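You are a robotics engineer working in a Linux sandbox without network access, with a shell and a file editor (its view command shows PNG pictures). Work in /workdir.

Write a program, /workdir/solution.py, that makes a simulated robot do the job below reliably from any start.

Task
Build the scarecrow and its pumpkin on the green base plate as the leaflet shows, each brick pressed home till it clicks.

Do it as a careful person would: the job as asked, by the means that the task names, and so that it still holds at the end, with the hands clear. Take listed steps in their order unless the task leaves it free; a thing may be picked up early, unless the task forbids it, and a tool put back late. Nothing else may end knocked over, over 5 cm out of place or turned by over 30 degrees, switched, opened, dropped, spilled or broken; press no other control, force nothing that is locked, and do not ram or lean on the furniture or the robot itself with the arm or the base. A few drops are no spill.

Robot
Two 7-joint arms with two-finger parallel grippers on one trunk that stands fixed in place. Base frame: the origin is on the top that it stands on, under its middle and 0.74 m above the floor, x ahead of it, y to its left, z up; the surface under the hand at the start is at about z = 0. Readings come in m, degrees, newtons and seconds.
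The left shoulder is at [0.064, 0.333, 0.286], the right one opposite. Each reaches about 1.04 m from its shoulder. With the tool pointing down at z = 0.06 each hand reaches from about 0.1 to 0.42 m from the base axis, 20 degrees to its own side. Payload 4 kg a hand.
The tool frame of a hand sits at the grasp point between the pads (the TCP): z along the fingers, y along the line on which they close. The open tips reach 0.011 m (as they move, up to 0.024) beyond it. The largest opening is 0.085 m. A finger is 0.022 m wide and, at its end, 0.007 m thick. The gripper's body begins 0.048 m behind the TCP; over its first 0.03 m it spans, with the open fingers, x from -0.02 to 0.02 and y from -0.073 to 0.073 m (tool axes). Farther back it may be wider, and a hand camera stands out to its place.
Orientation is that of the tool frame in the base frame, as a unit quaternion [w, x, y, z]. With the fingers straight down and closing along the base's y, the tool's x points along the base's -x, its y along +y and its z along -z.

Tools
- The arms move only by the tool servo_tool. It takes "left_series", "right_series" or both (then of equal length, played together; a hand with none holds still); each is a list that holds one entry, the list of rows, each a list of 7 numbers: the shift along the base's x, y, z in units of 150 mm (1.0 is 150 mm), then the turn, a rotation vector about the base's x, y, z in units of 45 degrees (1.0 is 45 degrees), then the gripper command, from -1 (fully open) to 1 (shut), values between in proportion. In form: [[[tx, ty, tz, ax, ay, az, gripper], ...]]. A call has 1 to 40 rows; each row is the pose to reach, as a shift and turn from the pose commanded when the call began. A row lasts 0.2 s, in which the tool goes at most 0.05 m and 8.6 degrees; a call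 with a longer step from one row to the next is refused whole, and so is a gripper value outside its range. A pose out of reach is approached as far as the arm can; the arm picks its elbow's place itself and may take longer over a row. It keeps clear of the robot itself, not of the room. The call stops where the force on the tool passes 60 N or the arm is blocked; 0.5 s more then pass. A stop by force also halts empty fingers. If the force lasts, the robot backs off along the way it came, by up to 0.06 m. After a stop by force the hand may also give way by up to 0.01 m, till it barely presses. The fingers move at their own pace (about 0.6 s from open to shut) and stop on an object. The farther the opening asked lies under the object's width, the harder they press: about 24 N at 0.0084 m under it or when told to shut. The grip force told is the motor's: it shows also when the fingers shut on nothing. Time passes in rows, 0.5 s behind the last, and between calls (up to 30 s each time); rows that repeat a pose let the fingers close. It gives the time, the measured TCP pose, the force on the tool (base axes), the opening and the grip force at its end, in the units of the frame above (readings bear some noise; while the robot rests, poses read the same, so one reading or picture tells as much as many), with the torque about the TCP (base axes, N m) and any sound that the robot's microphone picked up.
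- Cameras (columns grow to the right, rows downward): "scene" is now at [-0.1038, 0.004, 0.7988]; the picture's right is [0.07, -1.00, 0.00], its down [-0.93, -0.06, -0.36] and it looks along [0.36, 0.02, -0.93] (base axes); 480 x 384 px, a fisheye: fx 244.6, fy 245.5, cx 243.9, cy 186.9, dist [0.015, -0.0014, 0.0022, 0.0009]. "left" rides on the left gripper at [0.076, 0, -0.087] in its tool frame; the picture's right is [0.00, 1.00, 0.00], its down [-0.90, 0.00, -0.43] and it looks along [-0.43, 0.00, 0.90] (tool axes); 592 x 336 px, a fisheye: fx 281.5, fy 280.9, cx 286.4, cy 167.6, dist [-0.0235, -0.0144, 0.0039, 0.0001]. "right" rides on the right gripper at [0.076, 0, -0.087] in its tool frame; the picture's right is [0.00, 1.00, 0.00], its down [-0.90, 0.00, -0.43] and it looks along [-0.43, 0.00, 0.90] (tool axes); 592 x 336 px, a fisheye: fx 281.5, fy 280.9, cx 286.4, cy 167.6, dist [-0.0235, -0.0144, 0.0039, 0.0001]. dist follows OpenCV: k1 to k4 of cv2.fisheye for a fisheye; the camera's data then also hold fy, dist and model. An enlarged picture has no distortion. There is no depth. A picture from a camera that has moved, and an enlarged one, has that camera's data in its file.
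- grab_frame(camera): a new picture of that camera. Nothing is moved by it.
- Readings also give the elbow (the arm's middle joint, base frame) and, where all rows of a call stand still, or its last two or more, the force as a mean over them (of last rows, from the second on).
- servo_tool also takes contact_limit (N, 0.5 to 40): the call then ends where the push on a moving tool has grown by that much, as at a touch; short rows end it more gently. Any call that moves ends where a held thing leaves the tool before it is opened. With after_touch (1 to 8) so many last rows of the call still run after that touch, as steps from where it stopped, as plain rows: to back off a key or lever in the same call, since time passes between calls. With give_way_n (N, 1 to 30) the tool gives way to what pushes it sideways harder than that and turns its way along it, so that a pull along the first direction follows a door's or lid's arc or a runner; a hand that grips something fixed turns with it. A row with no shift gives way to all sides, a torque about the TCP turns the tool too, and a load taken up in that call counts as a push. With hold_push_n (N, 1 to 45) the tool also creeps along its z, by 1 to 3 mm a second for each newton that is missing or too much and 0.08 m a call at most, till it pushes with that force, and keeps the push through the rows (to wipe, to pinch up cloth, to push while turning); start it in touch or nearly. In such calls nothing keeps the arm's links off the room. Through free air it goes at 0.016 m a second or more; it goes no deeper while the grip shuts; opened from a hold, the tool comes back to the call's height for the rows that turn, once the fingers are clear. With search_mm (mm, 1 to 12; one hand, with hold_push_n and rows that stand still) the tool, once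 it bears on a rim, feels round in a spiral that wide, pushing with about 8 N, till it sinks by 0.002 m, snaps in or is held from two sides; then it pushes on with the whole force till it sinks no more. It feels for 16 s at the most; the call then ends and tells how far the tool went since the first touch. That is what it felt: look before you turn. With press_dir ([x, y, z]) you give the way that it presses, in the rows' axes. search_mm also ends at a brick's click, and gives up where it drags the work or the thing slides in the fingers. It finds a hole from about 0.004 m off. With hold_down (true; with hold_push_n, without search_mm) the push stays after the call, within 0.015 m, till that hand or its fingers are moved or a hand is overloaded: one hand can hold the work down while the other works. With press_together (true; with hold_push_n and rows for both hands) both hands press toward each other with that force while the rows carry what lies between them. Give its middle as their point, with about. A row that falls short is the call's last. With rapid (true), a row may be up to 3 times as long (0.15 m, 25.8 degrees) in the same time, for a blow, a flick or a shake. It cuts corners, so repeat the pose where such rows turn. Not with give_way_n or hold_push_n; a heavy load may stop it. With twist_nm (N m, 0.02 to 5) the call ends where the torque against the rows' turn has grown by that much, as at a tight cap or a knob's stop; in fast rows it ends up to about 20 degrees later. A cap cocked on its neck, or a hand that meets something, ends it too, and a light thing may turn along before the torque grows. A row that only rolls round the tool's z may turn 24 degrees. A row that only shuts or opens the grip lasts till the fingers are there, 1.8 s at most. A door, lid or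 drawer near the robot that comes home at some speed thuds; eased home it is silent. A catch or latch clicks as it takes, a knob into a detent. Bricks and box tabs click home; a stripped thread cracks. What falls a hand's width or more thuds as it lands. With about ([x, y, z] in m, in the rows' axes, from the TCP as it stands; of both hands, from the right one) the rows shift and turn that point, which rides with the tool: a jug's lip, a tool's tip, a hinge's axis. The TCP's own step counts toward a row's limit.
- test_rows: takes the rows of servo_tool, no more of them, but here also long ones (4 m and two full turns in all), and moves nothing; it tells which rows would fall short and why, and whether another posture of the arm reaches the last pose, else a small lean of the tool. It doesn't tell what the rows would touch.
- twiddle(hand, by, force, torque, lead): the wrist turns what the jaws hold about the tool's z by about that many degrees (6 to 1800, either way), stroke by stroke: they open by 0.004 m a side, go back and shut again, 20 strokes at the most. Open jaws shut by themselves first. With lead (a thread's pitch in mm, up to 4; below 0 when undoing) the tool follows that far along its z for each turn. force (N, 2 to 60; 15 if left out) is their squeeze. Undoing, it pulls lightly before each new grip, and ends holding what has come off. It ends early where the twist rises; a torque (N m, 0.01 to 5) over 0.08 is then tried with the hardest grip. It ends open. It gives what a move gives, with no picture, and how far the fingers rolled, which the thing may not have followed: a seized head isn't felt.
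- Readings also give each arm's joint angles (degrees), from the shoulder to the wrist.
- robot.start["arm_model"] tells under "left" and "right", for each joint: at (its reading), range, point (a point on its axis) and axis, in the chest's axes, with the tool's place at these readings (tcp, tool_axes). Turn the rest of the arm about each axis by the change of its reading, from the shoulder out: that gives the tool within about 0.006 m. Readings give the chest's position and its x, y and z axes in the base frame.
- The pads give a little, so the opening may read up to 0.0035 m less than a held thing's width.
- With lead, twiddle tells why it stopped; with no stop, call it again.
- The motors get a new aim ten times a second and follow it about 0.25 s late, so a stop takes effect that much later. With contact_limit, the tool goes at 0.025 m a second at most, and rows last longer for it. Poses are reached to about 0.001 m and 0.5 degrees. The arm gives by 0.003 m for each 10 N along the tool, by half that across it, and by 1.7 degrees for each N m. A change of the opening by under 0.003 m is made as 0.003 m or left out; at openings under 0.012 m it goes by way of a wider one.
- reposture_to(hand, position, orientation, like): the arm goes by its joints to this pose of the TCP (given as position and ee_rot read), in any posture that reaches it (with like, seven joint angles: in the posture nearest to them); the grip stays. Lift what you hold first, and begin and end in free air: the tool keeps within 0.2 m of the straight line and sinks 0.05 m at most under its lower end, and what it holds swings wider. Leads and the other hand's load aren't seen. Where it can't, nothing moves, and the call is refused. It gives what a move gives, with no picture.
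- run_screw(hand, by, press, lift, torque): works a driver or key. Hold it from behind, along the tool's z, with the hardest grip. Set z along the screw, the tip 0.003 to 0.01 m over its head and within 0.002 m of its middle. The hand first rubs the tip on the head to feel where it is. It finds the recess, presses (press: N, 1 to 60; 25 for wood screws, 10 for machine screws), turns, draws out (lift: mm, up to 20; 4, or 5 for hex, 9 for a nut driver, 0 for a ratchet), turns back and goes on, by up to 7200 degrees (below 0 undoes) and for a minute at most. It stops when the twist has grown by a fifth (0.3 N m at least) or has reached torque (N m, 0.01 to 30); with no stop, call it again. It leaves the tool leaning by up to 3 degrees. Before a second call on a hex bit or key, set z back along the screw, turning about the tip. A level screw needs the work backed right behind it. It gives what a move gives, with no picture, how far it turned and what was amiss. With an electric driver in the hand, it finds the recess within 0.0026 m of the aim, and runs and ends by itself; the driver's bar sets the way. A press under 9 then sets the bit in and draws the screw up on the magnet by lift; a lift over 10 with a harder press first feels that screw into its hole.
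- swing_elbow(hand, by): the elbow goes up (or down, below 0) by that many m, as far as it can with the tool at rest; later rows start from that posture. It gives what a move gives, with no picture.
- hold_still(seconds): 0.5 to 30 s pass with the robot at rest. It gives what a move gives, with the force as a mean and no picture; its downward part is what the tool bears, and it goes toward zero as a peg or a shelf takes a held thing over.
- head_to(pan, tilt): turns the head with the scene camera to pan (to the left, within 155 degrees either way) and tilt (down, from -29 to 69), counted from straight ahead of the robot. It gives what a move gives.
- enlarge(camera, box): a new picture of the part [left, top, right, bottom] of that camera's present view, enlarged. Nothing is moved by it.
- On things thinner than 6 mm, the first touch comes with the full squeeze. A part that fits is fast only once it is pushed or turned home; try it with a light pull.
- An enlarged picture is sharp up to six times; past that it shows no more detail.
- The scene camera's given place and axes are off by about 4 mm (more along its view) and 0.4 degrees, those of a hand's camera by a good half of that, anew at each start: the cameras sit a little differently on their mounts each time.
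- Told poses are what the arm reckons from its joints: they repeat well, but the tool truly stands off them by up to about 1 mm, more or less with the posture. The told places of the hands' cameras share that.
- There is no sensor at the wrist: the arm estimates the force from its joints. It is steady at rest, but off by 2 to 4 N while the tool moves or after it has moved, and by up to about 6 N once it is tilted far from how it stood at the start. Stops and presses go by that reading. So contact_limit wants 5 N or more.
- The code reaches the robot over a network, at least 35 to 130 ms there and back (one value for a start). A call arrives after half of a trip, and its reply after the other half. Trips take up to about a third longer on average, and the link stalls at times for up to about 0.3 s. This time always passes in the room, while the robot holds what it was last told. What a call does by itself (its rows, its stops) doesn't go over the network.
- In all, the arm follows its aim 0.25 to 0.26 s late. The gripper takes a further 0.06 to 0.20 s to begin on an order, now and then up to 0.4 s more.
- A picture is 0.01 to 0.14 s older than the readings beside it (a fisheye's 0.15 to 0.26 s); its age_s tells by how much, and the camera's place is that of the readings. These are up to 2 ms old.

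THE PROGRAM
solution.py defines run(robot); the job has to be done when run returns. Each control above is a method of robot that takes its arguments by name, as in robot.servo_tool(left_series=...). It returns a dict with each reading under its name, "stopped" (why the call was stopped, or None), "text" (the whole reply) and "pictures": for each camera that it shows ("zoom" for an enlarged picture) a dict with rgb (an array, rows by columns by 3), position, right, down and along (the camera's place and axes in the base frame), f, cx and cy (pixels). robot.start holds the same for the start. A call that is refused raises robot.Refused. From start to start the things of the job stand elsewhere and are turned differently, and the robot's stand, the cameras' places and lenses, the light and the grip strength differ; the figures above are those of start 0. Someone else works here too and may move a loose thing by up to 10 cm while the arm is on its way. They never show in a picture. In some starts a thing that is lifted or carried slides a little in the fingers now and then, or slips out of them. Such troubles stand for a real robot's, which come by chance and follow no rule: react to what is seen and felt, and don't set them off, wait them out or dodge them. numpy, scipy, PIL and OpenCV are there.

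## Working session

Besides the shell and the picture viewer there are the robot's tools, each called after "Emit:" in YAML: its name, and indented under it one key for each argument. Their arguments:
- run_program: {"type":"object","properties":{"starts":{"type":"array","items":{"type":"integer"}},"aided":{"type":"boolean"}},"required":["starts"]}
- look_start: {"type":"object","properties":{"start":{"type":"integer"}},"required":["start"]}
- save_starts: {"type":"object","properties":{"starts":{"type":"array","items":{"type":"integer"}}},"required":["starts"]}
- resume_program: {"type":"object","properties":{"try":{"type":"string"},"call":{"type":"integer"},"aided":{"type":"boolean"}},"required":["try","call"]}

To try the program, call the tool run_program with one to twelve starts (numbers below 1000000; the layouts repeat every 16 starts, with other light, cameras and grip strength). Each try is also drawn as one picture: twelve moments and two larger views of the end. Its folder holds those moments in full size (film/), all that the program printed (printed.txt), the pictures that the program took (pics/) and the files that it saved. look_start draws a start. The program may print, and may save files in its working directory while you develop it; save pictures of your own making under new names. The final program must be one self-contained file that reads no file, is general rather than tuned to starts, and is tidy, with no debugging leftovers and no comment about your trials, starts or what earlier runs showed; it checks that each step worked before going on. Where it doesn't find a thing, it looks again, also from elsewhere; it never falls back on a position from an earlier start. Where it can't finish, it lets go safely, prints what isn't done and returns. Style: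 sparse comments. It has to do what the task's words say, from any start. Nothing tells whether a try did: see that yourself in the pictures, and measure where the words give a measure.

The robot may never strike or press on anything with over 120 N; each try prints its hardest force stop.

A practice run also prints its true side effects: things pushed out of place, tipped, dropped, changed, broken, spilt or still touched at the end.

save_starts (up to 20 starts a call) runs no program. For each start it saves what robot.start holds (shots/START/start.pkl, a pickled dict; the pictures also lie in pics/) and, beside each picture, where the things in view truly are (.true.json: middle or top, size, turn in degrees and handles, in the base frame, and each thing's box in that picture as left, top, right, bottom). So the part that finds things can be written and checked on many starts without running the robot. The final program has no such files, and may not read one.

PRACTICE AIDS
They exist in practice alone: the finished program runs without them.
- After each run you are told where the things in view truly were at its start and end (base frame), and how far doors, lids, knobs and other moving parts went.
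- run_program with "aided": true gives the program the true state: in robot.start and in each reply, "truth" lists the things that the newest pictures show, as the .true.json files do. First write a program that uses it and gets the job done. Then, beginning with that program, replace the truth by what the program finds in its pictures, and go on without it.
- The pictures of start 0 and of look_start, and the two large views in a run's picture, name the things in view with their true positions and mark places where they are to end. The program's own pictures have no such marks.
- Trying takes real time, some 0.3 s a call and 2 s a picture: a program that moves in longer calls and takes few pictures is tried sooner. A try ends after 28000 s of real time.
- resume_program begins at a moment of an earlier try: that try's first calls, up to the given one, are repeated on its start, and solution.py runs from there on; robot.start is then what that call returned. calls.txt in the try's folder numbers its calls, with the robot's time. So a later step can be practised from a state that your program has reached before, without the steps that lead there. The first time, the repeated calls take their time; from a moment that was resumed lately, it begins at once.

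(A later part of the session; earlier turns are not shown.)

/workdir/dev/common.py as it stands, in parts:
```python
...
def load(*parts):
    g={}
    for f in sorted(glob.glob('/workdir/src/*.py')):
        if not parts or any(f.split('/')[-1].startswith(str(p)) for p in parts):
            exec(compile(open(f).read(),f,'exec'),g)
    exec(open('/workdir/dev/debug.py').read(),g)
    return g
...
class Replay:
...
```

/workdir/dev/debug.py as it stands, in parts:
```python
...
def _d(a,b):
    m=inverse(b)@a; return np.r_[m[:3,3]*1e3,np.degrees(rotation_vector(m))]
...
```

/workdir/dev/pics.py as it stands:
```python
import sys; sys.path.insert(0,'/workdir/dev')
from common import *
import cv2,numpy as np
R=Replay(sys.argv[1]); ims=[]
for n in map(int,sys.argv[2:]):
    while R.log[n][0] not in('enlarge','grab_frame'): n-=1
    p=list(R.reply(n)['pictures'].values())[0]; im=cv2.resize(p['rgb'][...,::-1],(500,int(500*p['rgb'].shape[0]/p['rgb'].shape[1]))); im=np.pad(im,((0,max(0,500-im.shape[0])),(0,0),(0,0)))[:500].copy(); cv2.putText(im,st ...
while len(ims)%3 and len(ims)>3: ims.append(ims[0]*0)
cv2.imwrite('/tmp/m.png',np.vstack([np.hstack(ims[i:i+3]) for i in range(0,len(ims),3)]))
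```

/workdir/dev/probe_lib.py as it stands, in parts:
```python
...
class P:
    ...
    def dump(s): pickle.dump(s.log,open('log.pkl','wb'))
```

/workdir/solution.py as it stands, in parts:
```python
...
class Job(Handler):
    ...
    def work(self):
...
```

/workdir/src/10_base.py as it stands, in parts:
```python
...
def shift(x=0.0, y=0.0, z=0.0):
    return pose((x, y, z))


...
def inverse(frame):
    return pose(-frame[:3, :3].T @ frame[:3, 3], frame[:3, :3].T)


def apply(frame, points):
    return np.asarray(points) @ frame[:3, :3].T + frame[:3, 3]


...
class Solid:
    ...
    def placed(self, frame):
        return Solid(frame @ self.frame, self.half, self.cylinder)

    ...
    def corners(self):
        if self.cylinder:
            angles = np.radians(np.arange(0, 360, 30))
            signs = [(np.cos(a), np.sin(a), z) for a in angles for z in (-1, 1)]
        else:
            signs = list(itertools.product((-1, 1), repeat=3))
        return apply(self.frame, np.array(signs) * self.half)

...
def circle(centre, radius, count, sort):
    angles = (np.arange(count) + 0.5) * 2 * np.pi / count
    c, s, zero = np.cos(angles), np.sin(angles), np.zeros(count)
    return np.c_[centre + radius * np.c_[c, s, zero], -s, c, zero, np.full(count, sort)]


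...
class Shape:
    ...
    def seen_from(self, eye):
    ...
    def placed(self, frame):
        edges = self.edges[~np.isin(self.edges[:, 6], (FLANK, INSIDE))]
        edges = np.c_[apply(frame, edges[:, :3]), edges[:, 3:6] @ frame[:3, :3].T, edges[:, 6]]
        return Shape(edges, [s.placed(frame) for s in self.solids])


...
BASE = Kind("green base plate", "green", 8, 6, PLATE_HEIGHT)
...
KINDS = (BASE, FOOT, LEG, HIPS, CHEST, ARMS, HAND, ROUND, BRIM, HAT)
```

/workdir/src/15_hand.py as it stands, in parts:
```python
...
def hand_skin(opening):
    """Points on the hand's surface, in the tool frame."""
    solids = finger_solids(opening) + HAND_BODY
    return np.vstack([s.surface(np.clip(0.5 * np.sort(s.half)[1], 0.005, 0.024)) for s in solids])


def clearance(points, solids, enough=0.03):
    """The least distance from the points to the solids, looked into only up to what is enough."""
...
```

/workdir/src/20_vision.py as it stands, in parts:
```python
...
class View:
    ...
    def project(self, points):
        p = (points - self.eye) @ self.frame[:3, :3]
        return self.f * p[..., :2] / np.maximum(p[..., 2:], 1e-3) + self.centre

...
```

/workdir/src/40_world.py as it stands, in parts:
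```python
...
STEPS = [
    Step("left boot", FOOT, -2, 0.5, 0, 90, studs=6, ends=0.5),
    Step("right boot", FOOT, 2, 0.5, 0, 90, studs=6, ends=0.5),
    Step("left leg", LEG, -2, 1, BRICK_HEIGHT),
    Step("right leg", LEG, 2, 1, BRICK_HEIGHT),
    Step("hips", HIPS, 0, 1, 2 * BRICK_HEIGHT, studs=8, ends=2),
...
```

View /tmp/m.png

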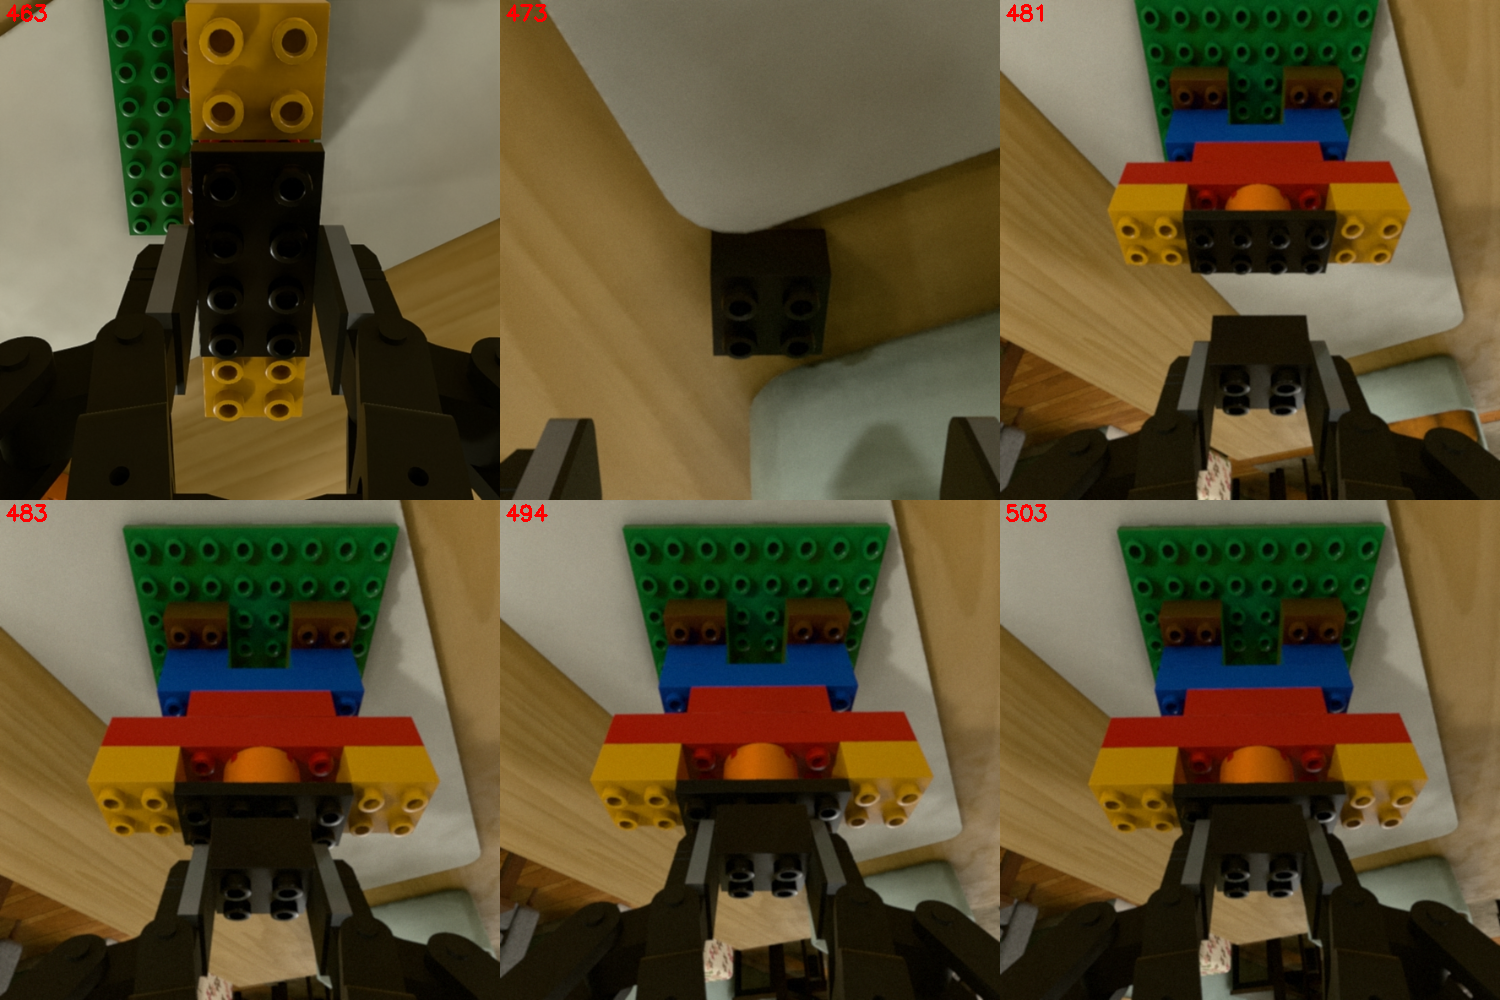

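```bash
cd /workdir && cat dev/common.py dev/debug.py dev/upto.py; ls runs/043_start125 | head; ls dev
```

```text
import sys,glob,pickle,time,json
def load(*parts):
    g={}
    for f in sorted(glob.glob('/workdir/src/*.py')):
        if not parts or any(f.split('/')[-1].startswith(str(p)) for p in parts):
            exec(compile(open(f).read(),f,'exec'),g)
    exec(open('/workdir/dev/debug.py').read(),g)
    return g
NAMES={'green base plate':'BASE','brown two-by-three brick':'FOOT','blue two-by-two brick':'LEG','blue two-by-six brick':'HIPS','red two-by-four brick':'CHEST','red two-by-eight brick':'ARMS','yellow two-by-two brick':'HAND','orange round brick':'ROUND','black two-by-four building plate':'BRIM','black two-by-two brick':'HAT'}
import re,os
def truth(run,when='start'):
    "parse 'truly' line kept in runs/<run>/truth.txt, else shots"
    start=int(run.split('start')[1]); out={}
    for c in ('scene','left','right'):
        t=json.load(open(f'/workdir/shots/{start%16}/pics/000_{c}.true.json')); t=t if isinstance(t,list) else t['things']
        for x in t:
            if 'size' in x: out[(x['name'],tuple(x['centre']))]=x
    return list(out.values())
def pic(g,run,n):
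    f=glob.glob(f'/workdir/runs/{run}/pics/{n:03d}_*.png')[0]; c=json.load(open(f[:-3]+'json'))
    return g['View'](g['cv2'].imread(f)[...,::-1].copy(),g['camera_frame'](c),c['f'],c['cx'],c['cy'])
def draw(g,im,v,shape,frame,col=(255,255,0),k=1):
    ed=shape.seen_from(g['apply'](g['inverse'](frame),v.eye))
    for p in (v.project(g['apply'](frame,ed[:,:3]))+.5)*k-.5: g['cv2'].circle(im,(int(round(p[0])),int(round(p[1]))),0,col,-1)
def true_world(g,i):
    "World from saved truth; tilted bricks get leaned over the nearest board edge"
    import numpy as np
    class R: pass
    r=R(); r.start=pickle.load(open(f'/workdir/shots/{i}/start.pkl','rb'))
    arms=[g['Arm'](r,h,None) for h in('left','right')]
    w=g['World']([a.chain.shoulder for a in arms]); T=truth(f'start{i}')
    shift,turn,Z=g['shift'],g['turn'],g['Z']
    fr=lambda x,z=0: shift(*x['centre'][:2],z)@turn(Z,x['yaw'])
    w.board=shift(.325,-.23)@turn(Z,-90); w.leaflet=shift(.57,-.23)@turn(Z,-90)
    for x in T:
        if 'board' in x['name']: w.board=fr(x)
        if 'leaflet' in x['name']: w.leaflet=fr(x)@shift(y=-.02)
        if 'green' in x['name']: w.plate=fr(x,.0154)
    w.bin=w.board@shift(.505,-.02)
    for x in T:
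        if x['name'] in NAMES and 'green' not in x['name']:
            k=g[NAMES[x['name']]]; p=g['apply'](g['inverse'](w.board),x['centre'])
            j=(np.abs(p[:2])-[.33,.105]).argmax(); out=w.board[:3,j]*np.sign(p[j])
            A=turn(np.cross(Z,out),x['tilt'])@turn(Z,x['yaw'])
            w.loose.append(g['Brick'](k,g['pose'](x['centre'],A[:3,:3])@g['inverse'](k.hull.frame)))
            b=w.loose[-1]; b.frame=shift(z=x['foot_top_z'][0]-g['apply'](b.frame,k.body.corners())[:,2].min())@b.frame
    return w,arms
class Replay:
    "stands in for the robot: hands out the recorded replies of a run in order"
    class Refused(Exception): pass
    def __init__(s,run):
        import cv2
        s.dir=glob.glob(f'/workdir/runs/{run}*')[0]; s.log=[]
        with open(s.dir+'/calls.pkl','rb') as f:
            while True:
                try: s.log.append(pickle.load(f))
                except EOFError: break
        s.files=[f for f in sorted(glob.glob(s.dir+'/pics/*.png'),key=lambda f:int(os.path.basename(f).split('_')[0])) if not os.path.basename(f).startswith('000')]
        s.start=s.log[0][2]; s.n=0; k=0
        for c,p in s.start['pictures'].items():
            f=f'{s.dir}/pics/000_{c}.png'
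            if os.path.exists(f): p['rgb']=cv2.imread(f)[...,::-1].copy()
        for name,kw,r in s.log[1:]:
            if isinstance(r,dict):
                for p in r['pictures'].values(): p['file']=s.files[k]; k+=1
    def reply(s,n):
        import cv2
        r=s.log[n][2]
        if not isinstance(r,dict): raise s.Refused(r)
        for p in r['pictures'].values(): p['rgb']=cv2.imread(p['file'])[...,::-1].copy()
        return r
    def __getattr__(s,k):
        def f(**kw):
            s.n+=1
            assert s.log[s.n][0]==k,(s.n,s.log[s.n][0],k)
            return s.reply(s.n)
        return f
def job_at(g,n):
    d=pickle.load(open(f'/tmp/world_{n}.pkl','rb'))
    class R: start=d['start']
    J=g['Job'](R); w=J.world
    for k in ('plate','board','leaflet','bin'): setattr(w,k,d[k])
    w.built=g['STEPS'][:d['built']]; K={k.name:k for k in g['KINDS']}
    w.loose=[g['Brick'](K[k],f,m) for k,f,m in d['loose']]
    for a,x in zip(J.arms,d['arms']): a.aim,a.reply,a.parked,a.calibrated,a.lens.correction,a.lens.white,a.opening=x
    J.head_frame,J.head.correction,J.head.white=d['head']
    return J


import time as _time
_S={'n':0,'t':0,'t0':_time.time()}
import pickle as _pickle
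def _bare(r):
    r=dict(r); r['pictures']={k:{a:b for a,b in p.items() if a!='rgb'} for k,p in (r.get('pictures') or {}).items()}; return r
def _log(x,mode='ab'):
    with open('calls.pkl',mode) as f: _pickle.dump(x,f)
class spy:
    def __init__(s,r): _S['spied']=1; s._r=r; _log(('start',None,_bare(r.start)),'wb')
    def __getattr__(s,k):
        v=getattr(s._r,k)
        if k in('start','Refused'): return v
        def f(**kw):
            _S['n']+=1
            try: r=v(**kw)
            except Exception as e:
                _log((k,None,str(e))); raise
            _S['t']=r.get('time',_S['t']); _log((k,kw if k!='test_rows' else None,_bare(r))); return r
        return f
def _f(x):
    if isinstance(x,(float,np.floating)): return '%.2f'%x
    if isinstance(x,np.ndarray): return '['+' '.join(('%.2f' if abs(v)<10 else '%.0f')%v for v in x.ravel())+']'
    return str(x)
def note(*a):
    line=' '.join(['#%d %.0fs'%(_S['n'],_S['t']),*map(_f,a)])
    if 'spied' in _S:
        with open('log.txt','a') as f: f.write(line+'\n')
        if a[0]=='!!': print(line[:110])
    elif a[0]!='facing': print(line)
def note_reply(arm,options):
    extra=[l[:150] for l in arm.reply['text'].split('\n') if l.strip() and 'joints allow' not in l and not l.startswith(('stops so far','time','left_','right_','chest','head'))]
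    if [e for e in extra if e!='heard: click']: note('    >','F',np.array(arm.reading('wrist_force')),'z',arm.tool[2,3]*1e3,'w',arm.width*1e3,extra)
def note_plan(p): note('plan',p.arm.name,p.brick.kind.name,p.brick.middle*1e3,'->',p.goal.step.name if p.goal.step else p.goal.frame[:3,3]*1e3,'cost',p.cost,'tilt',180-lean(p.tool),'w',round(p.grasp.opening*1e3))
def note_stock(w):
    note('plate',w.plate[:3,3]*1e3,heading(w.plate))
    note(len(w.loose),'; '.join('%s %d,%d %.0f %.2f'%(b.kind.name.replace(' brick',''),*b.middle[:2]*1e3,lean(b.frame),b.merit) for b in w.loose))
def _d(a,b):
    m=inverse(b)@a; return np.r_[m[:3,3]*1e3,np.degrees(rotation_vector(m))]
def note_held(load,view,fit,n):
    _S['held']='slid %s n%d sup %s'%(_f(np.round(np.array(gap(inverse(view.tool)@fit.frame,load.held))*[1e3,1],1)),n,_f(np.array([fit.outline,fit.detail])))
    if not load.goal.step: note('  held',_S['held'])
def note_sight(w,load,seat,view,st):
    b=shift(z=-load.kind.height)
    d=difference(view.tool@load.held@b,st.frame@seat@b); R=view.tool[:3,:3]; x=unit(R[:,0]*[1,1,0]); M=np.array([x,np.cross(Z,x),Z])
    note('  sight miss',np.round(np.r_[M@d[:3]*1e3,np.degrees(M@d[3:])],1),_S['held'],'plate',np.round(np.array(gap(st.frame,w.plate))*[1e3,1],1),np.array([st.outline,st.detail]))
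def note_curve(c,clicks):
    if len(c)<2: return
    p0=c[0][0]; note('  press',' '.join('%.1f:%.0f'%((p0-p)[2]*1e3,f[2]) for p,f in c),'| side',c[-1][1][:2],'moved',(c[-1][0]-p0)[:2]*1e3,'CLICK'*clicks)
"upto.py RUN N: replays a run's own program up to call N and pickles its world as plain data -> /tmp/world.pkl"
import sys; sys.path.insert(0,'/workdir/dev')
from common import *
import numpy as np, io, contextlib
r=Replay(sys.argv[1]); g={}; stops=list(map(int,sys.argv[2:]))
exec(open(r.dir+'/solution.py').read(),g); g['_log']=lambda *a:None
class Done(BaseException): pass
J=g['Job'](r); orig=r.reply
def reply(n):
    if n-1 in stops:
        w=J.world
        pickle.dump(dict(plate=w.plate,board=w.board,leaflet=w.leaflet,bin=w.bin,built=len(w.built),loose=[(b.kind.name,b.frame,b.merit) for b in w.loose],
          arms=[(a.aim,a.reply and {k:v for k,v in a.reply.items() if k!='pictures'},a.parked,a.calibrated,a.lens.correction,a.lens.white,a.opening) for a in J.arms],head=(J.head_frame,J.head.correction,J.head.white),start={k:v for k,v in r.start.items()}),open(f'/tmp/world_{n-1}.pkl','wb'))
        if n-1==max(stops): raise Done
    return orig(n)
r.reply=reply
try:
    with contextlib.redirect_stdout(io.StringIO()): J.work()
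except Done: print('ok')
calls.pkl
calls.txt
film
film.png
log.txt
pics
printed.txt
solution.py
build.sh
common.py
debug.py
ed.py
engage_stats.py
heard.py
hips.py
mkfresh.py
mkresume.py
pics.py
probe2.py
probe_dither.py
probe_flip.py
probe_lib.py
probe_peck.py
probe_search.py
probe_stiff.py
probe_survey.py
seq.py
show.sh
t_alias.py
t_flip.py
t_plan.py
t_survey.py
upto.py
```

```bash
cd /workdir && cat src/25_finding.py; grep -v '^#' runs/043_start125/printed.txt | tail -30
```

```text
# ---------------------------------------------------------------- finding bricks

# Bounds of log(red / green), log(green / blue) and log(brightness), against the grey of the board.
COLOURS = {
    "green": ((-3.0, -0.9), (0.3, 1.8), (-1.8, 0.3)),
    "brown": ((0.38, 0.8), (0.4, 1.5), (-1.9, -0.5)),
    "blue": ((-2.5, -0.3), (-1.6, -0.5), (-1.6, 0.4)),
    "red": ((1.05, 2.8), (-0.2, 1.1), (-1.3, 0.4)),
    "yellow": ((0.15, 0.47), (1.4, 3.2), (-0.7, 0.6)),
    "orange": ((0.55, 1.0), (1.15, 2.6), (-0.8, 0.6)),
    "black": ((-0.3, 0.35), (-0.4, 0.7), (-4.0, -1.3)),
}
COLOUR_BLUR = np.array([0.07, 0.18, 0.18])
SEARCH_GRAIN = 0.001
DIRECTIONS = 8


def likeness(rgb, white, colour):
    logs = np.log((rgb + 8) / (white + 8))
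    tint = np.stack([logs[..., 0] - logs[..., 1], logs[..., 1] - logs[..., 2],
                     np.log((rgb.max(-1) + 8) / (white.mean() + 8))], -1)
    low, high = np.array(COLOURS[colour]).T
    return np.exp(-0.5 * (((tint - np.clip(tint, low, high)) / COLOUR_BLUR) ** 2).sum(-1)).astype(np.float32)


def ring(pixels, outward, count=28):
    """Points spread along the outline of some pixels, moved outward."""
    hull = cv2.convexHull(pixels.astype(np.float32))[:, 0]
    sides = np.roll(hull, -1, 0) - hull
    ends = np.cumsum(np.linalg.norm(sides, axis=1))
    along = (np.arange(count) + 0.5) / count * ends[-1]
    k = np.searchsorted(ends, along)
    way = unit(sides[k])
    return hull[k] + sides[k] - way * (ends[k] - along)[:, None] + outward * np.c_[way[:, 1], -way[:, 0]]


class Matcher:
    """Scores the poses of one kind of brick in a picture, at all shifts within a radius."""

    def __init__(self, view, kind, centre, radius):
        self.kind, self.reach = kind, int(radius / SEARCH_GRAIN)
        self.view = view.patch(centre, SEARCH_GRAIN, self.reach + int(1.25 * kind.radius / SEARCH_GRAIN) + 24)
        rgb = self.view.smooth
        bright = np.linalg.norm(rgb, axis=2)
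        down, right = np.gradient(rgb, axis=(0, 1))
        maps = []
        for angle in np.arange(DIRECTIONS) * np.pi / DIRECTIONS:
            c, s = np.cos(angle), np.sin(angle)
            excess = np.linalg.norm(c * down - s * right, axis=2) - 1.2 * np.linalg.norm(c * right + s * down, axis=2)
            excess = np.maximum(excess, 0) / (bright + 25)
            maps.append(cv2.GaussianBlur(excess / (excess + 0.05), (0, 0), 0.8))
        wide = cv2.GaussianBlur(bright, (0, 0), 3.5)
        maps.append(np.clip(4 * (wide - cv2.GaussianBlur(bright, (0, 0), 1.0)) / (wide + 25), -0.5, 1))
        maps.append(likeness(rgb, view.white, kind.colour))
        maps = np.array(maps, np.float32)
        maps[:, cv2.dilate(self.view.covered().astype(np.uint8), None) > 0] = np.r_[[0.15] * DIRECTIONS, 0, 0.4][:, None]
        self.windows = sliding_window_view(maps, (2 * self.reach + 1,) * 2, axis=(1, 2))

    def match(self, frame):
        """The best score of an attitude, and its pose at that shift."""
        view, kind = self.view, self.kind
        eye = apply(inverse(frame), view.eye)
        edges = kind.sketch.seen_from(eye)
        pixels = view.project(apply(frame, edges[:, :3]))
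        along = view.project(apply(frame, edges[:, :3] + 0.001 * edges[:, 3:6])) - pixels
        direction = np.round(np.arctan2(along[:, 1], along[:, 0]) / np.pi * DIRECTIONS) % DIRECTIONS
        parts = [(pixels, direction, 1.0),
                 (ring(view.project(apply(frame, kind.body.corners())), -2.5), DIRECTIONS + 1, 0.5),
                 (ring(view.project(apply(frame, kind.hull.corners())), 2.5), DIRECTIONS + 1, -0.5)]
        if eye[2] > 0.3 * np.linalg.norm(eye):
            parts.append((view.project(apply(frame, kind.studs)), DIRECTIONS, 0.25))
        score = 0
        for pixels, channel, weight in parts:
            column, row = np.clip(np.round(pixels - self.reach), 0, self.windows.shape[1] - 1).astype(int).T
            score = score + weight * self.windows[np.asarray(channel, int), row, column].mean(0)
        row, column = np.unravel_index(score.argmax(), score.shape)
        pixel = view.project(frame[:3, 3]) + [column - self.reach, row - self.reach]
        return score[row, column], pose(view.on_plane(pixel, frame[2, 3]), frame[:3, :3])


def merit_of(kind, fit):
    """From 0 to 1: how well the edges, the studs and the colour of a fitted brick bear it out."""
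    view, grain = fit.view, fit.view.grain(fit.frame[:3, 3])
    hues = []
    for solid, outward in ((kind.body, -0.0025), (kind.hull, 0.003)):
        pixels = ring(view.project(apply(fit.frame, solid.corners())), outward / grain, 48)
        points = view.eye + view.rays(pixels) * grain * view.f
        points = points[view.shows(points)]
        hues.append(likeness(view.colours(points), view.white, kind.colour).mean() if len(points) > 4 else 0.3)
    merit = 0.45 * fit.outline + 0.2 * fit.detail + 0.35 * (hues[0] - hues[1])
    if grain < 0.0007 and abs(unit(view.eye - fit.frame[:3, 3]) @ fit.frame[:3, 2]) > 0.55:
        merit *= min(1.0, 0.5 + 1.5 * fit.detail)
    return merit * min(1.0, 0.5 + 0.6 * fit.shown)


class Brick:
    """A loose brick, and how sure the sight of it was."""

    def __init__(self, kind, frame, merit=1.0):
        self.kind, self.frame, self.merit = kind, frame, merit

    @property
    def middle(self):
        return apply(self.frame, self.kind.body.frame[:3, 3])

    @property
    def solid(self):
        return self.kind.hull.placed(self.frame)


def resting(kind, attitude, point, floor):
    """The pose of a brick with its middle over a point and its lowest corner at the floor's height."""
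    frame = pose(point, attitude[:3, :3]) @ inverse(kind.body.frame)
    return shift(z=floor - apply(frame, kind.hull.corners())[:, 2].min()) @ frame


def best_turns(matcher, attitude, period, point, floor):
    """The two best turns about the vertical of a brick in some attitude: score, yaw and pose."""
    kind = matcher.kind
    yaws = np.arange(0, period, yaw_step(kind))
    first = [matcher.match(resting(kind, turn(Z, yaw) @ attitude, point, floor(point))) for yaw in yaws]
    scores = np.array([score for score, _ in first])
    peaks = np.flatnonzero((scores >= np.roll(scores, 1)) & (scores >= np.roll(scores, -1)) & (scores > 0.25))
    for k in peaks[np.argsort(-scores[peaks])][:2]:
        middle = apply(first[k][1], kind.body.frame[:3, 3])
        score, frame = matcher.match(resting(kind, turn(Z, yaws[k]) @ attitude, middle, floor(middle)))
        yield score, yaws[k], frame


def yaw_step(kind):
    return np.clip(np.degrees(0.002 / kind.radius), 3, 8)


def locate(view, kind, point, radius, floor, fallen=False):
    """The best match for an upright or fallen brick near a point; floor(point) is the height it lies at."""
    matcher = Matcher(view, kind, point, radius)
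    steepest = min(30.0, np.degrees(0.6 * BOARD_SIZE[2] / kind.b))
    guesses = []
    for score, yaw, frame in best_turns(matcher, np.eye(4), kind.turns[1], point, floor):
        middle = apply(frame, kind.body.frame[:3, 3])
        lowest = min(map(floor, disc(middle, kind.radius)))
        guesses += [] if fallen else [(score, frame)]
        for way, slope, more in itertools.product(range(0, 360, 45), (1.7, 2.3) if fallen else (0.5, 1.1), (-1, 0, 1)):
            attitude = turn(turn(Z, yaw + way)[:3, 0], slope * steepest) @ turn(Z, yaw + more * yaw_step(kind))
            score, frame = matcher.match(resting(kind, attitude, middle, lowest))
            guesses.append((score - 0.01, frame))
    guesses = sorted(guesses, key=lambda guess: -guess[0])[:3]
    for attitude, period in kind.fallen if fallen else ():
        guesses += [(score, frame) for score, _, frame in best_turns(matcher, attitude, period, point, floor)]
    found = [refine(view, kind, frame) for score, frame in guesses if score > 0.25]
    return max(found, key=lambda brick: brick.merit, default=None)


def refine(view, kind, frame, reach=0.002):
    fit = Fit(view, kind.shape, frame, (0.005, 0.005, 0.005, 8, 8, 8), reach)
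    fit = Fit(view, kind.shape, fit.frame, (0.004, 0.004, 0.003, 5, 5, 5), 0.001)
    return Brick(kind, fit.frame, merit_of(kind, fit))


def coloured_spots(view, colour):
    """Points on the table that stand out from their surroundings in a colour."""
    middle = view.on_plane(np.array(view.rgb.shape[1::-1]) / 2, 0.015)
    scale = min(1.0, view.grain(middle) / 0.002)
    small = cv2.resize(view.smooth, None, fx=scale, fy=scale, interpolation=cv2.INTER_AREA)
    free = cv2.resize((~view.covered()).astype(np.float32), small.shape[1::-1], interpolation=cv2.INTER_AREA)
    like = likeness(small, view.white, colour) * free
    size = 0.001 * scale / view.grain(middle)
    inner = cv2.GaussianBlur(like, (0, 0), 7 * size)
    strength = inner - (0 if colour == "green" else cv2.GaussianBlur(like, (0, 0), 40 * size))
    peaks = (strength > 0.3) & (strength == cv2.dilate(strength, np.ones((int(24 * size) | 1,) * 2)))
    pixels = np.argwhere(peaks)[np.argsort(-strength[peaks]), ::-1]
    return view.on_plane((pixels + 0.5) / scale - 0.5, 0.018)


def bricks_in(view, floor, wanted, beyond_doubt):
    """All bricks that a picture shows, at the points for which wanted(point) holds."""
    found = []
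    for colour in dict.fromkeys(kind.colour for kind in KINDS[1:]):
        for point in coloured_spots(view, colour):
            if not wanted(point) or any(b.kind.colour == colour and b.solid.distance(point) < 0.008 for b in found):
                continue
            seen = []
            for fallen in (False, True):
                if all(brick.merit < beyond_doubt for brick in seen):
                    more = [locate(view, kind, point, kind.radius, floor, fallen) for kind in KINDS if kind.colour == colour]
                    for brick in filter(None, more):
                        brick.merit -= 0.05 * fallen
                        if brick.merit > 0.4 and brick.solid.distance(point) < 0.01:
                            seen.append(brick)
            if seen:
                found.append(max(seen, key=lambda brick: brick.merit))
    return found
Not finished: no black 2x2 brick is to be found. Still to be set: hat, pumpkin.
```

```bash
cd /workdir && export OMP_NUM_THREADS=1 OPENBLAS_NUM_THREADS=1 && cat > dev/fits.py <<'EOF'
"fits.py RUN N...: replays a run's own program and pickles (view, held frame, plate) at each sight -> /tmp/fits_RUN.pkl"
import sys; sys.path.insert(0,'/workdir/dev')
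from common import *
import numpy as np, io, contextlib
r=Replay(sys.argv[1]); g={}; last=int(sys.argv[2]) if len(sys.argv)>2 else 10**6
exec(open(r.dir+'/solution.py').read(),g); g['_log']=lambda *a:None
class Done(BaseException): pass
out=[]
def note_sight(w,load,seat,view,st):
    out.append(dict(n=r.n,rgb=view.rgb,frame=view.frame,f=view.f,c=view.centre,tool=view.tool,held=load.held,grasp=load.grasp.tool,width=load.arm.width,kind=load.kind.name,plate=st.frame,seat=seat,built=len(w.built),armtool=load.arm.tool,white=view.white))
    if r.n>=last: raise Done
g['note_sight']=note_sight
J=g['Job'](r)
try:
    with contextlib.redirect_stdout(io.StringIO()): J.work()
except (Done,Exception) as e: print('end',repr(e))
pickle.dump(out,open(f'/tmp/fits_{sys.argv[1]}.pkl','wb')); print(len(out))
EOF
time python3 dev/fits.py 043_start125 564
```

```text
end Done()
47
real	1m27.989s
user	1m27.419s
sys	0m0.390s
```

```bash
cd /workdir && export OMP_NUM_THREADS=1 OPENBLAS_NUM_THREADS=1 && cat > dev/showfit.py <<'EOF'
import sys; sys.path.insert(0,'/workdir/dev')
from common import *
import numpy as np, cv2
g=load(); F=pickle.load(open(f'/tmp/fits_{sys.argv[1]}.pkl','rb')); K={k.name:k for k in g['KINDS']}; ims=[]
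for n in map(int,sys.argv[2:]):
    d=[d for d in F if d['n']==n][0]; v=g['View'](d['rgb'],d['frame'],d['f'],*d['c']); k=K[d['kind']]; fr=d['tool']@d['held']
    p=v.project(g['apply'](fr,k.hull.corners())); c=(p.min(0)+p.max(0))/2; h=int(np.ptp(p,axis=0).max()*.75); s=750/(2*h)
    M=np.array([[s,0,375-s*c[0]],[0,s,375-s*c[1]]]); im=cv2.warpAffine((255*(d['rgb'][...,::-1]/255.)**.5).astype(np.uint8),M,(750,750),flags=cv2.INTER_CUBIC)
    for shape,f,col in((k.shape,fr,(0,255,255)),):
        ed=shape.seen_from(g['apply'](g['inverse'](f),v.eye))
        for q in v.project(g['apply'](f,ed[:,:3]))@M[:,:2].T+M[:,2]: cv2.circle(im,(int(round(q[0])),int(round(q[1]))),1,col,-1)
    cv2.putText(im,str(n),(5,20),0,.7,(0,0,255),2); ims.append(im)
    print(n,g['_d'](d['held'],g['inverse'](d['grasp'])).round(1), 'in tool',(d['held'][:3,3]*1e3).round(1))
while len(ims)%2 and len(ims)>2: ims.append(ims[0]*0)
cv2.imwrite('/tmp/m.png',np.vstack([np.hstack(ims[i:i+2]) for i in range(0,len(ims),2)]))
EOF
python3 dev/showfit.py 043_start125 481 483 494 528
```

```text
481 [ 0.2 -1.9  2.8 -0.4 -0.3  0.6] in tool [-3.8  0.2 12.9]
483 [ 0.2 -0.4  3.5  0.  -0.5  0.3] in tool [-2.8  0.2 11.6]
494 [ 0.3 -1.   7.   1.1  0.2  0.7] in tool [-4.8  0.3  8.6]
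528 [ 0.1 -0.9  7.1  1.1  0.8  0.1] in tool [-4.8  0.1  8.6]
```

View /tmp/m.png

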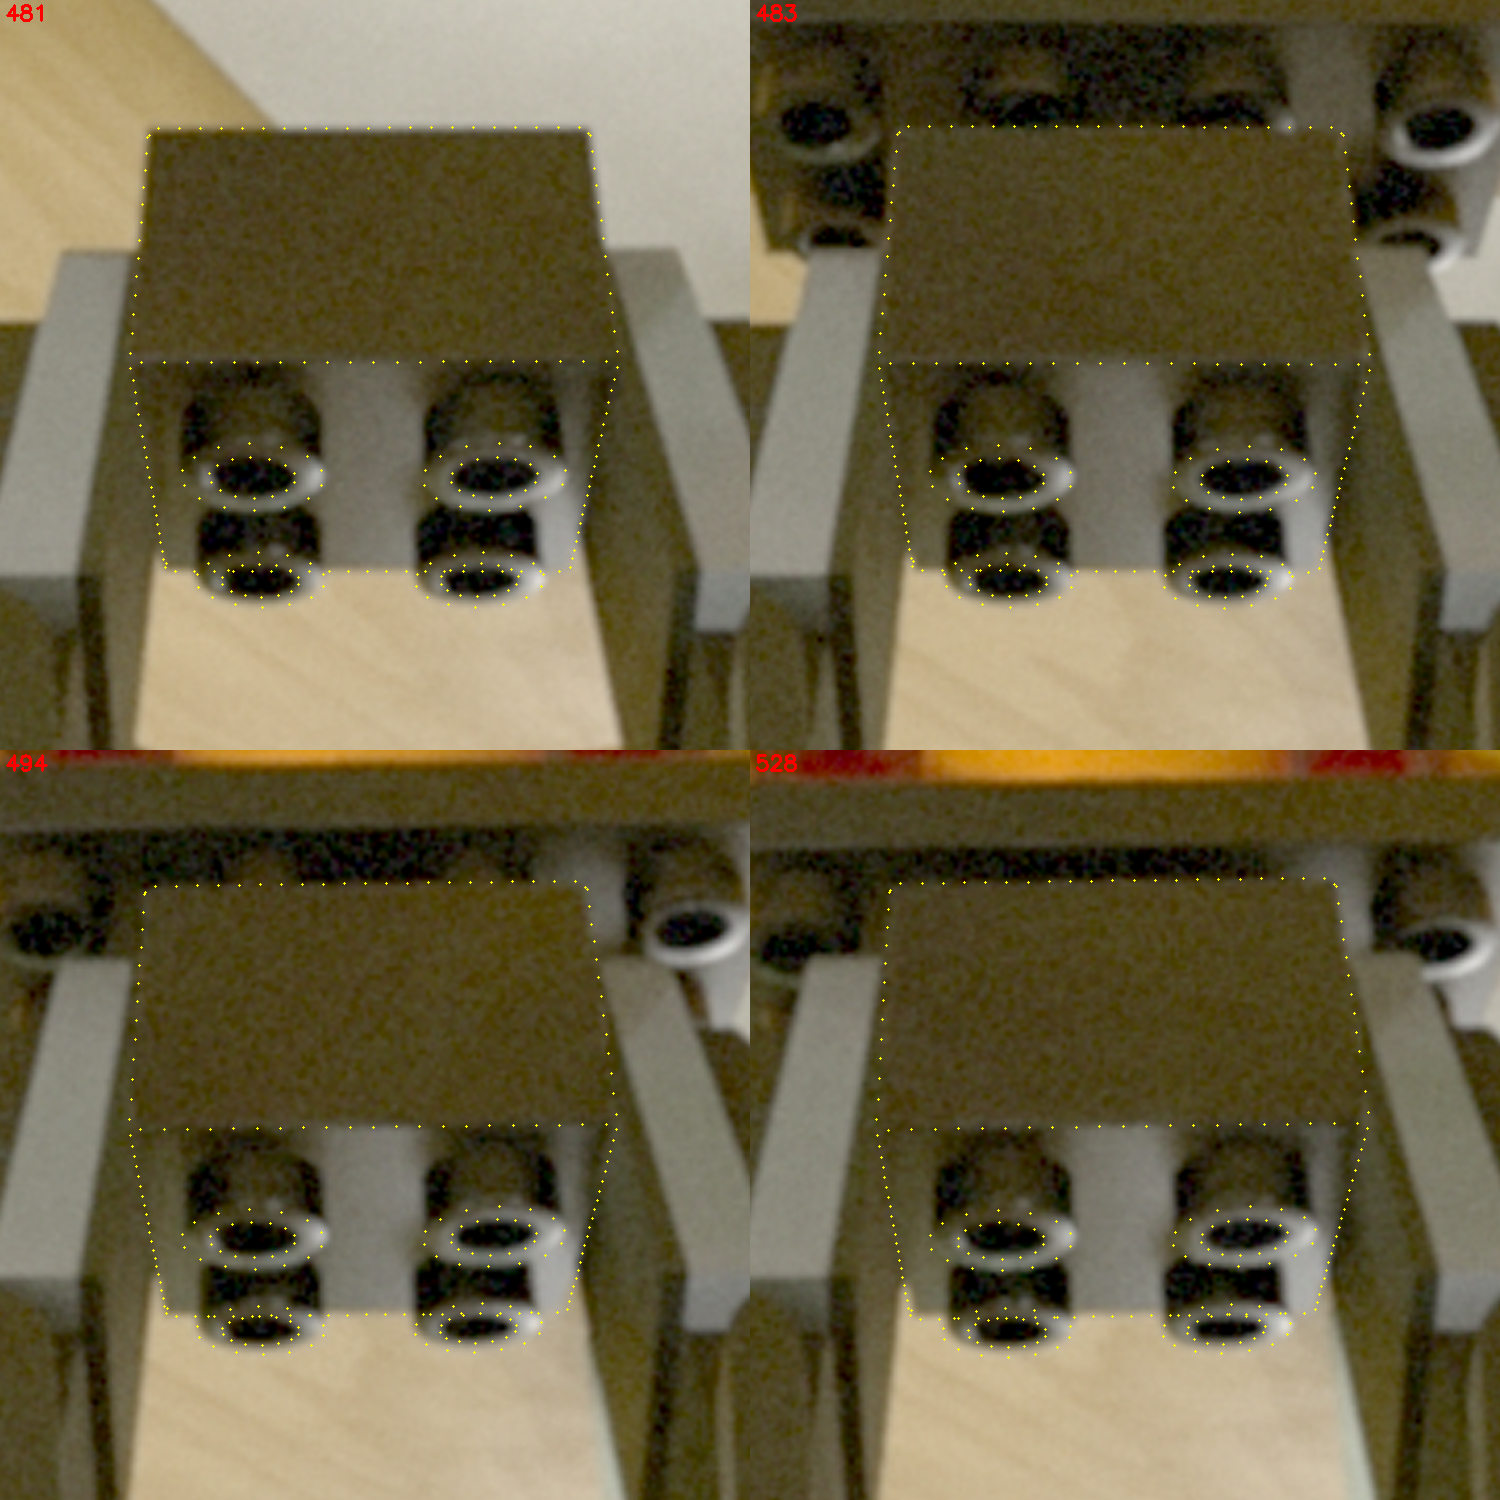

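```bash
cd /workdir && export OMP_NUM_THREADS=1 OPENBLAS_NUM_THREADS=1 && cat > /tmp/t1.py <<'EOF'
import sys; sys.path.insert(0,'/workdir/dev')
from common import *
import numpy as np, cv2
g=load(); globals().update(g); F=pickle.load(open(f'/tmp/fits_{sys.argv[1]}.pkl','rb')); K={k.name:k for k in KINDS}
for d in F:
    seated=d['plate']@d['seat']@inverse(d['held'])
    tower=[BASE.hull.placed(d['plate'])]+[s.kind.hull.placed(d['plate']@s.seat) for s in STEPS[:d['built']]]
    skin=hand_skin(round(d['width'],4))
    lift=next((z for z in np.arange(-.003,.02,.0005) if clearance(apply(shift(z=z)@seated,skin),tower)>0),9)
    print(d['n'],d['kind'],'touch at height %.1f'%(lift*1e3),'slid',_d(d['held'],inverse(d['grasp'])).round(1))
EOF
python3 /tmp/t1.py 043_start125; python3 dev/pics.py 043_start125 564 595 599 600
```

```text
44 brown 2x3 brick touch at height -0.5 slid [-1.7  0.1  1.1 -0.1  0.2  0.2]
46 brown 2x3 brick touch at height 0.0 slid [-1.9  0.1  1.3  0.2  0.1  0.4]
59 brown 2x3 brick touch at height 3.0 slid [-2.1 -0.2  3.5  1.8 -0.6  0.4]
69 brown 2x3 brick touch at height 2.5 slid [-2.  -0.1  3.3  1.4 -0.7  0.4]
104 brown 2x3 brick touch at height -0.5 slid [ 0.3  0.1  0.9  0.4 -0.1  0.3]
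106 brown 2x3 brick touch at height -0.5 slid [ 0.1  0.1  1.   0.3 -0.2  0.3]
116 brown 2x3 brick touch at height 0.0 slid [ 0.1  0.2  1.3  0.2 -0.3  0.4]
133 blue 2x2 brick touch at height -1.5 slid [ 0.2 -0.7 -0.1  1.  -0.7  0.5]
135 blue 2x2 brick touch at height -1.5 slid [ 0.2 -0.8 -0.1  1.  -0.5  0.4]
146 blue 2x2 brick touch at height -1.0 slid [ 0.4 -1.2  0.1  2.3  0.3  0.2]
163 blue 2x2 brick touch at height -2.0 slid [ 0.2 -1.  -0.6  1.2 -0.2  0.3]
165 blue 2x2 brick touch at height -2.0 slid [ 0.2 -1.  -0.6  1.2 -0.2  0.2]
174 blue 2x2 brick touch at height -2.0 slid [ 0.3 -1.3 -0.6  1.7 -0.1  0.3]
204 blue 2x6 brick touch at height -3.0 slid [-0.1  0.  -0.5  0.9  0.3  0.3]
206 blue 2x6 brick touch at height -3.0 slid [-0.3  0.  -0.4  0.9  0.4  0.1]
219 blue 2x6 brick touch at height -3.0 slid [-0.6  0.1  2.  -0.1  1.2  0.2]
256 red 2x4 brick touch at height -3.0 slid [ 0.8 -0.1  0.5  0.4  0.1  0.1]
258 red 2x4 brick touch at height -1.0 slid [ 0.8 -0.1  0.6  0.1 -0.1  0.1]
269 red 2x4 brick touch at height 0.5 slid [ 0.9 -0.1  2.2  0.   0.4  0.2]
306 red 2x8 brick touch at height -0.5 slid [ 0.8  0.3  1.2 -0.7  0.2  0.1]
308 red 2x8 brick touch at height -3.0 slid [ 0.8  0.2  1.3 -0.8  0.2  0.1]
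318 red 2x8 brick touch at height -3.0 slid [ 0.8  0.   2.3 -0.1  0.5  0.1]
326 red 2x8 brick touch at height -3.0 slid [ 0.8  0.1  2.4 -0.2  0.5  0.1]
336 red 2x8 brick touch at height 1.0 slid [ 0.9  0.1  2.5 -0.1  0.5  0.1]
369 yellow 2x2 brick touch at height -0.5 slid [0.6 0.1 1.1 0.3 0.2 0. ]
371 yellow 2x2 brick touch at height -0.5 slid [ 0.7  0.1  1.   0.4  0.6 -0. ]
381 yellow 2x2 brick touch at height 0.0 slid [ 1.2  0.   1.1  0.1  1.8 -0.3]
399 yellow 2x2 brick touch at height -3.0 slid [-0.1 -0.1 -0.6  0.3 -0.5 -0.1]
401 yellow 2x2 brick touch at height -3.0 slid [-0.1 -0.  -0.6  0.1 -0.5 -0.1]
411 yellow 2x2 brick touch at height -1.5 slid [-0.2 -0.1 -0.4  0.9 -0.9 -0.1]
428 orange round brick touch at height -3.0 slid [ 0.8 -0.7 -3.2  0.6  0.4  2.3]
430 orange round brick touch at height -3.0 slid [ 0.7 -0.6 -3.   0.6  0.2  2.3]
437 orange round brick touch at height -3.0 slid [ 0.8 -0.7 -3.1  0.8  0.2  2.4]
454 black 2x4 plate touch at height 3.5 slid [ 0.4  0.1  0.2  0.2 -0.2 -0.1]
456 black 2x4 plate touch at height 3.5 slid [ 0.4  0.1  0.2  0.2 -0.2 -0.2]
463 black 2x4 plate touch at height -3.0 slid [ 0.5  0.1  0.1  0.  -0.4 -0.2]
481 black 2x2 brick touch at height 1.5 slid [ 0.2 -1.9  2.8 -0.4 -0.3  0.6]
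483 black 2x2 brick touch at height 2.0 slid [ 0.2 -0.4  3.5  0.  -0.5  0.3]
494 black 2x2 brick touch at height 5.5 slid [ 0.3 -1.   7.   1.1  0.2  0.7]
503 black 2x2 brick touch at height 6.0 slid [ 0.2 -1.   7.   0.7  0.6  0.4]
512 black 2x2 brick touch at height 6.0 slid [ 0.2 -0.9  7.1  1.   0.6  0. ]
520 black 2x2 brick touch at height 6.0 slid [ 0.2 -0.8  7.1  1.   0.4  0.2]
528 black 2x2 brick touch at height 6.0 slid [ 0.1 -0.9  7.1  1.1  0.8  0.1]
536 black 2x2 brick touch at height 6.0 slid [ 0.2 -1.1  7.   1.   0.6  0.1]
545 black 2x2 brick touch at height 6.0 slid [ 0.1 -1.   7.1  0.9  0.8 -0. ]
554 black 2x2 brick touch at height 5.5 slid [ 0.5 -1.   7.1  0.9  0.1 -0. ]
564 black 2x2 brick touch at height 5.5 slid [ 0.3 -1.2  6.9  1.1  0.2  0.2]
```

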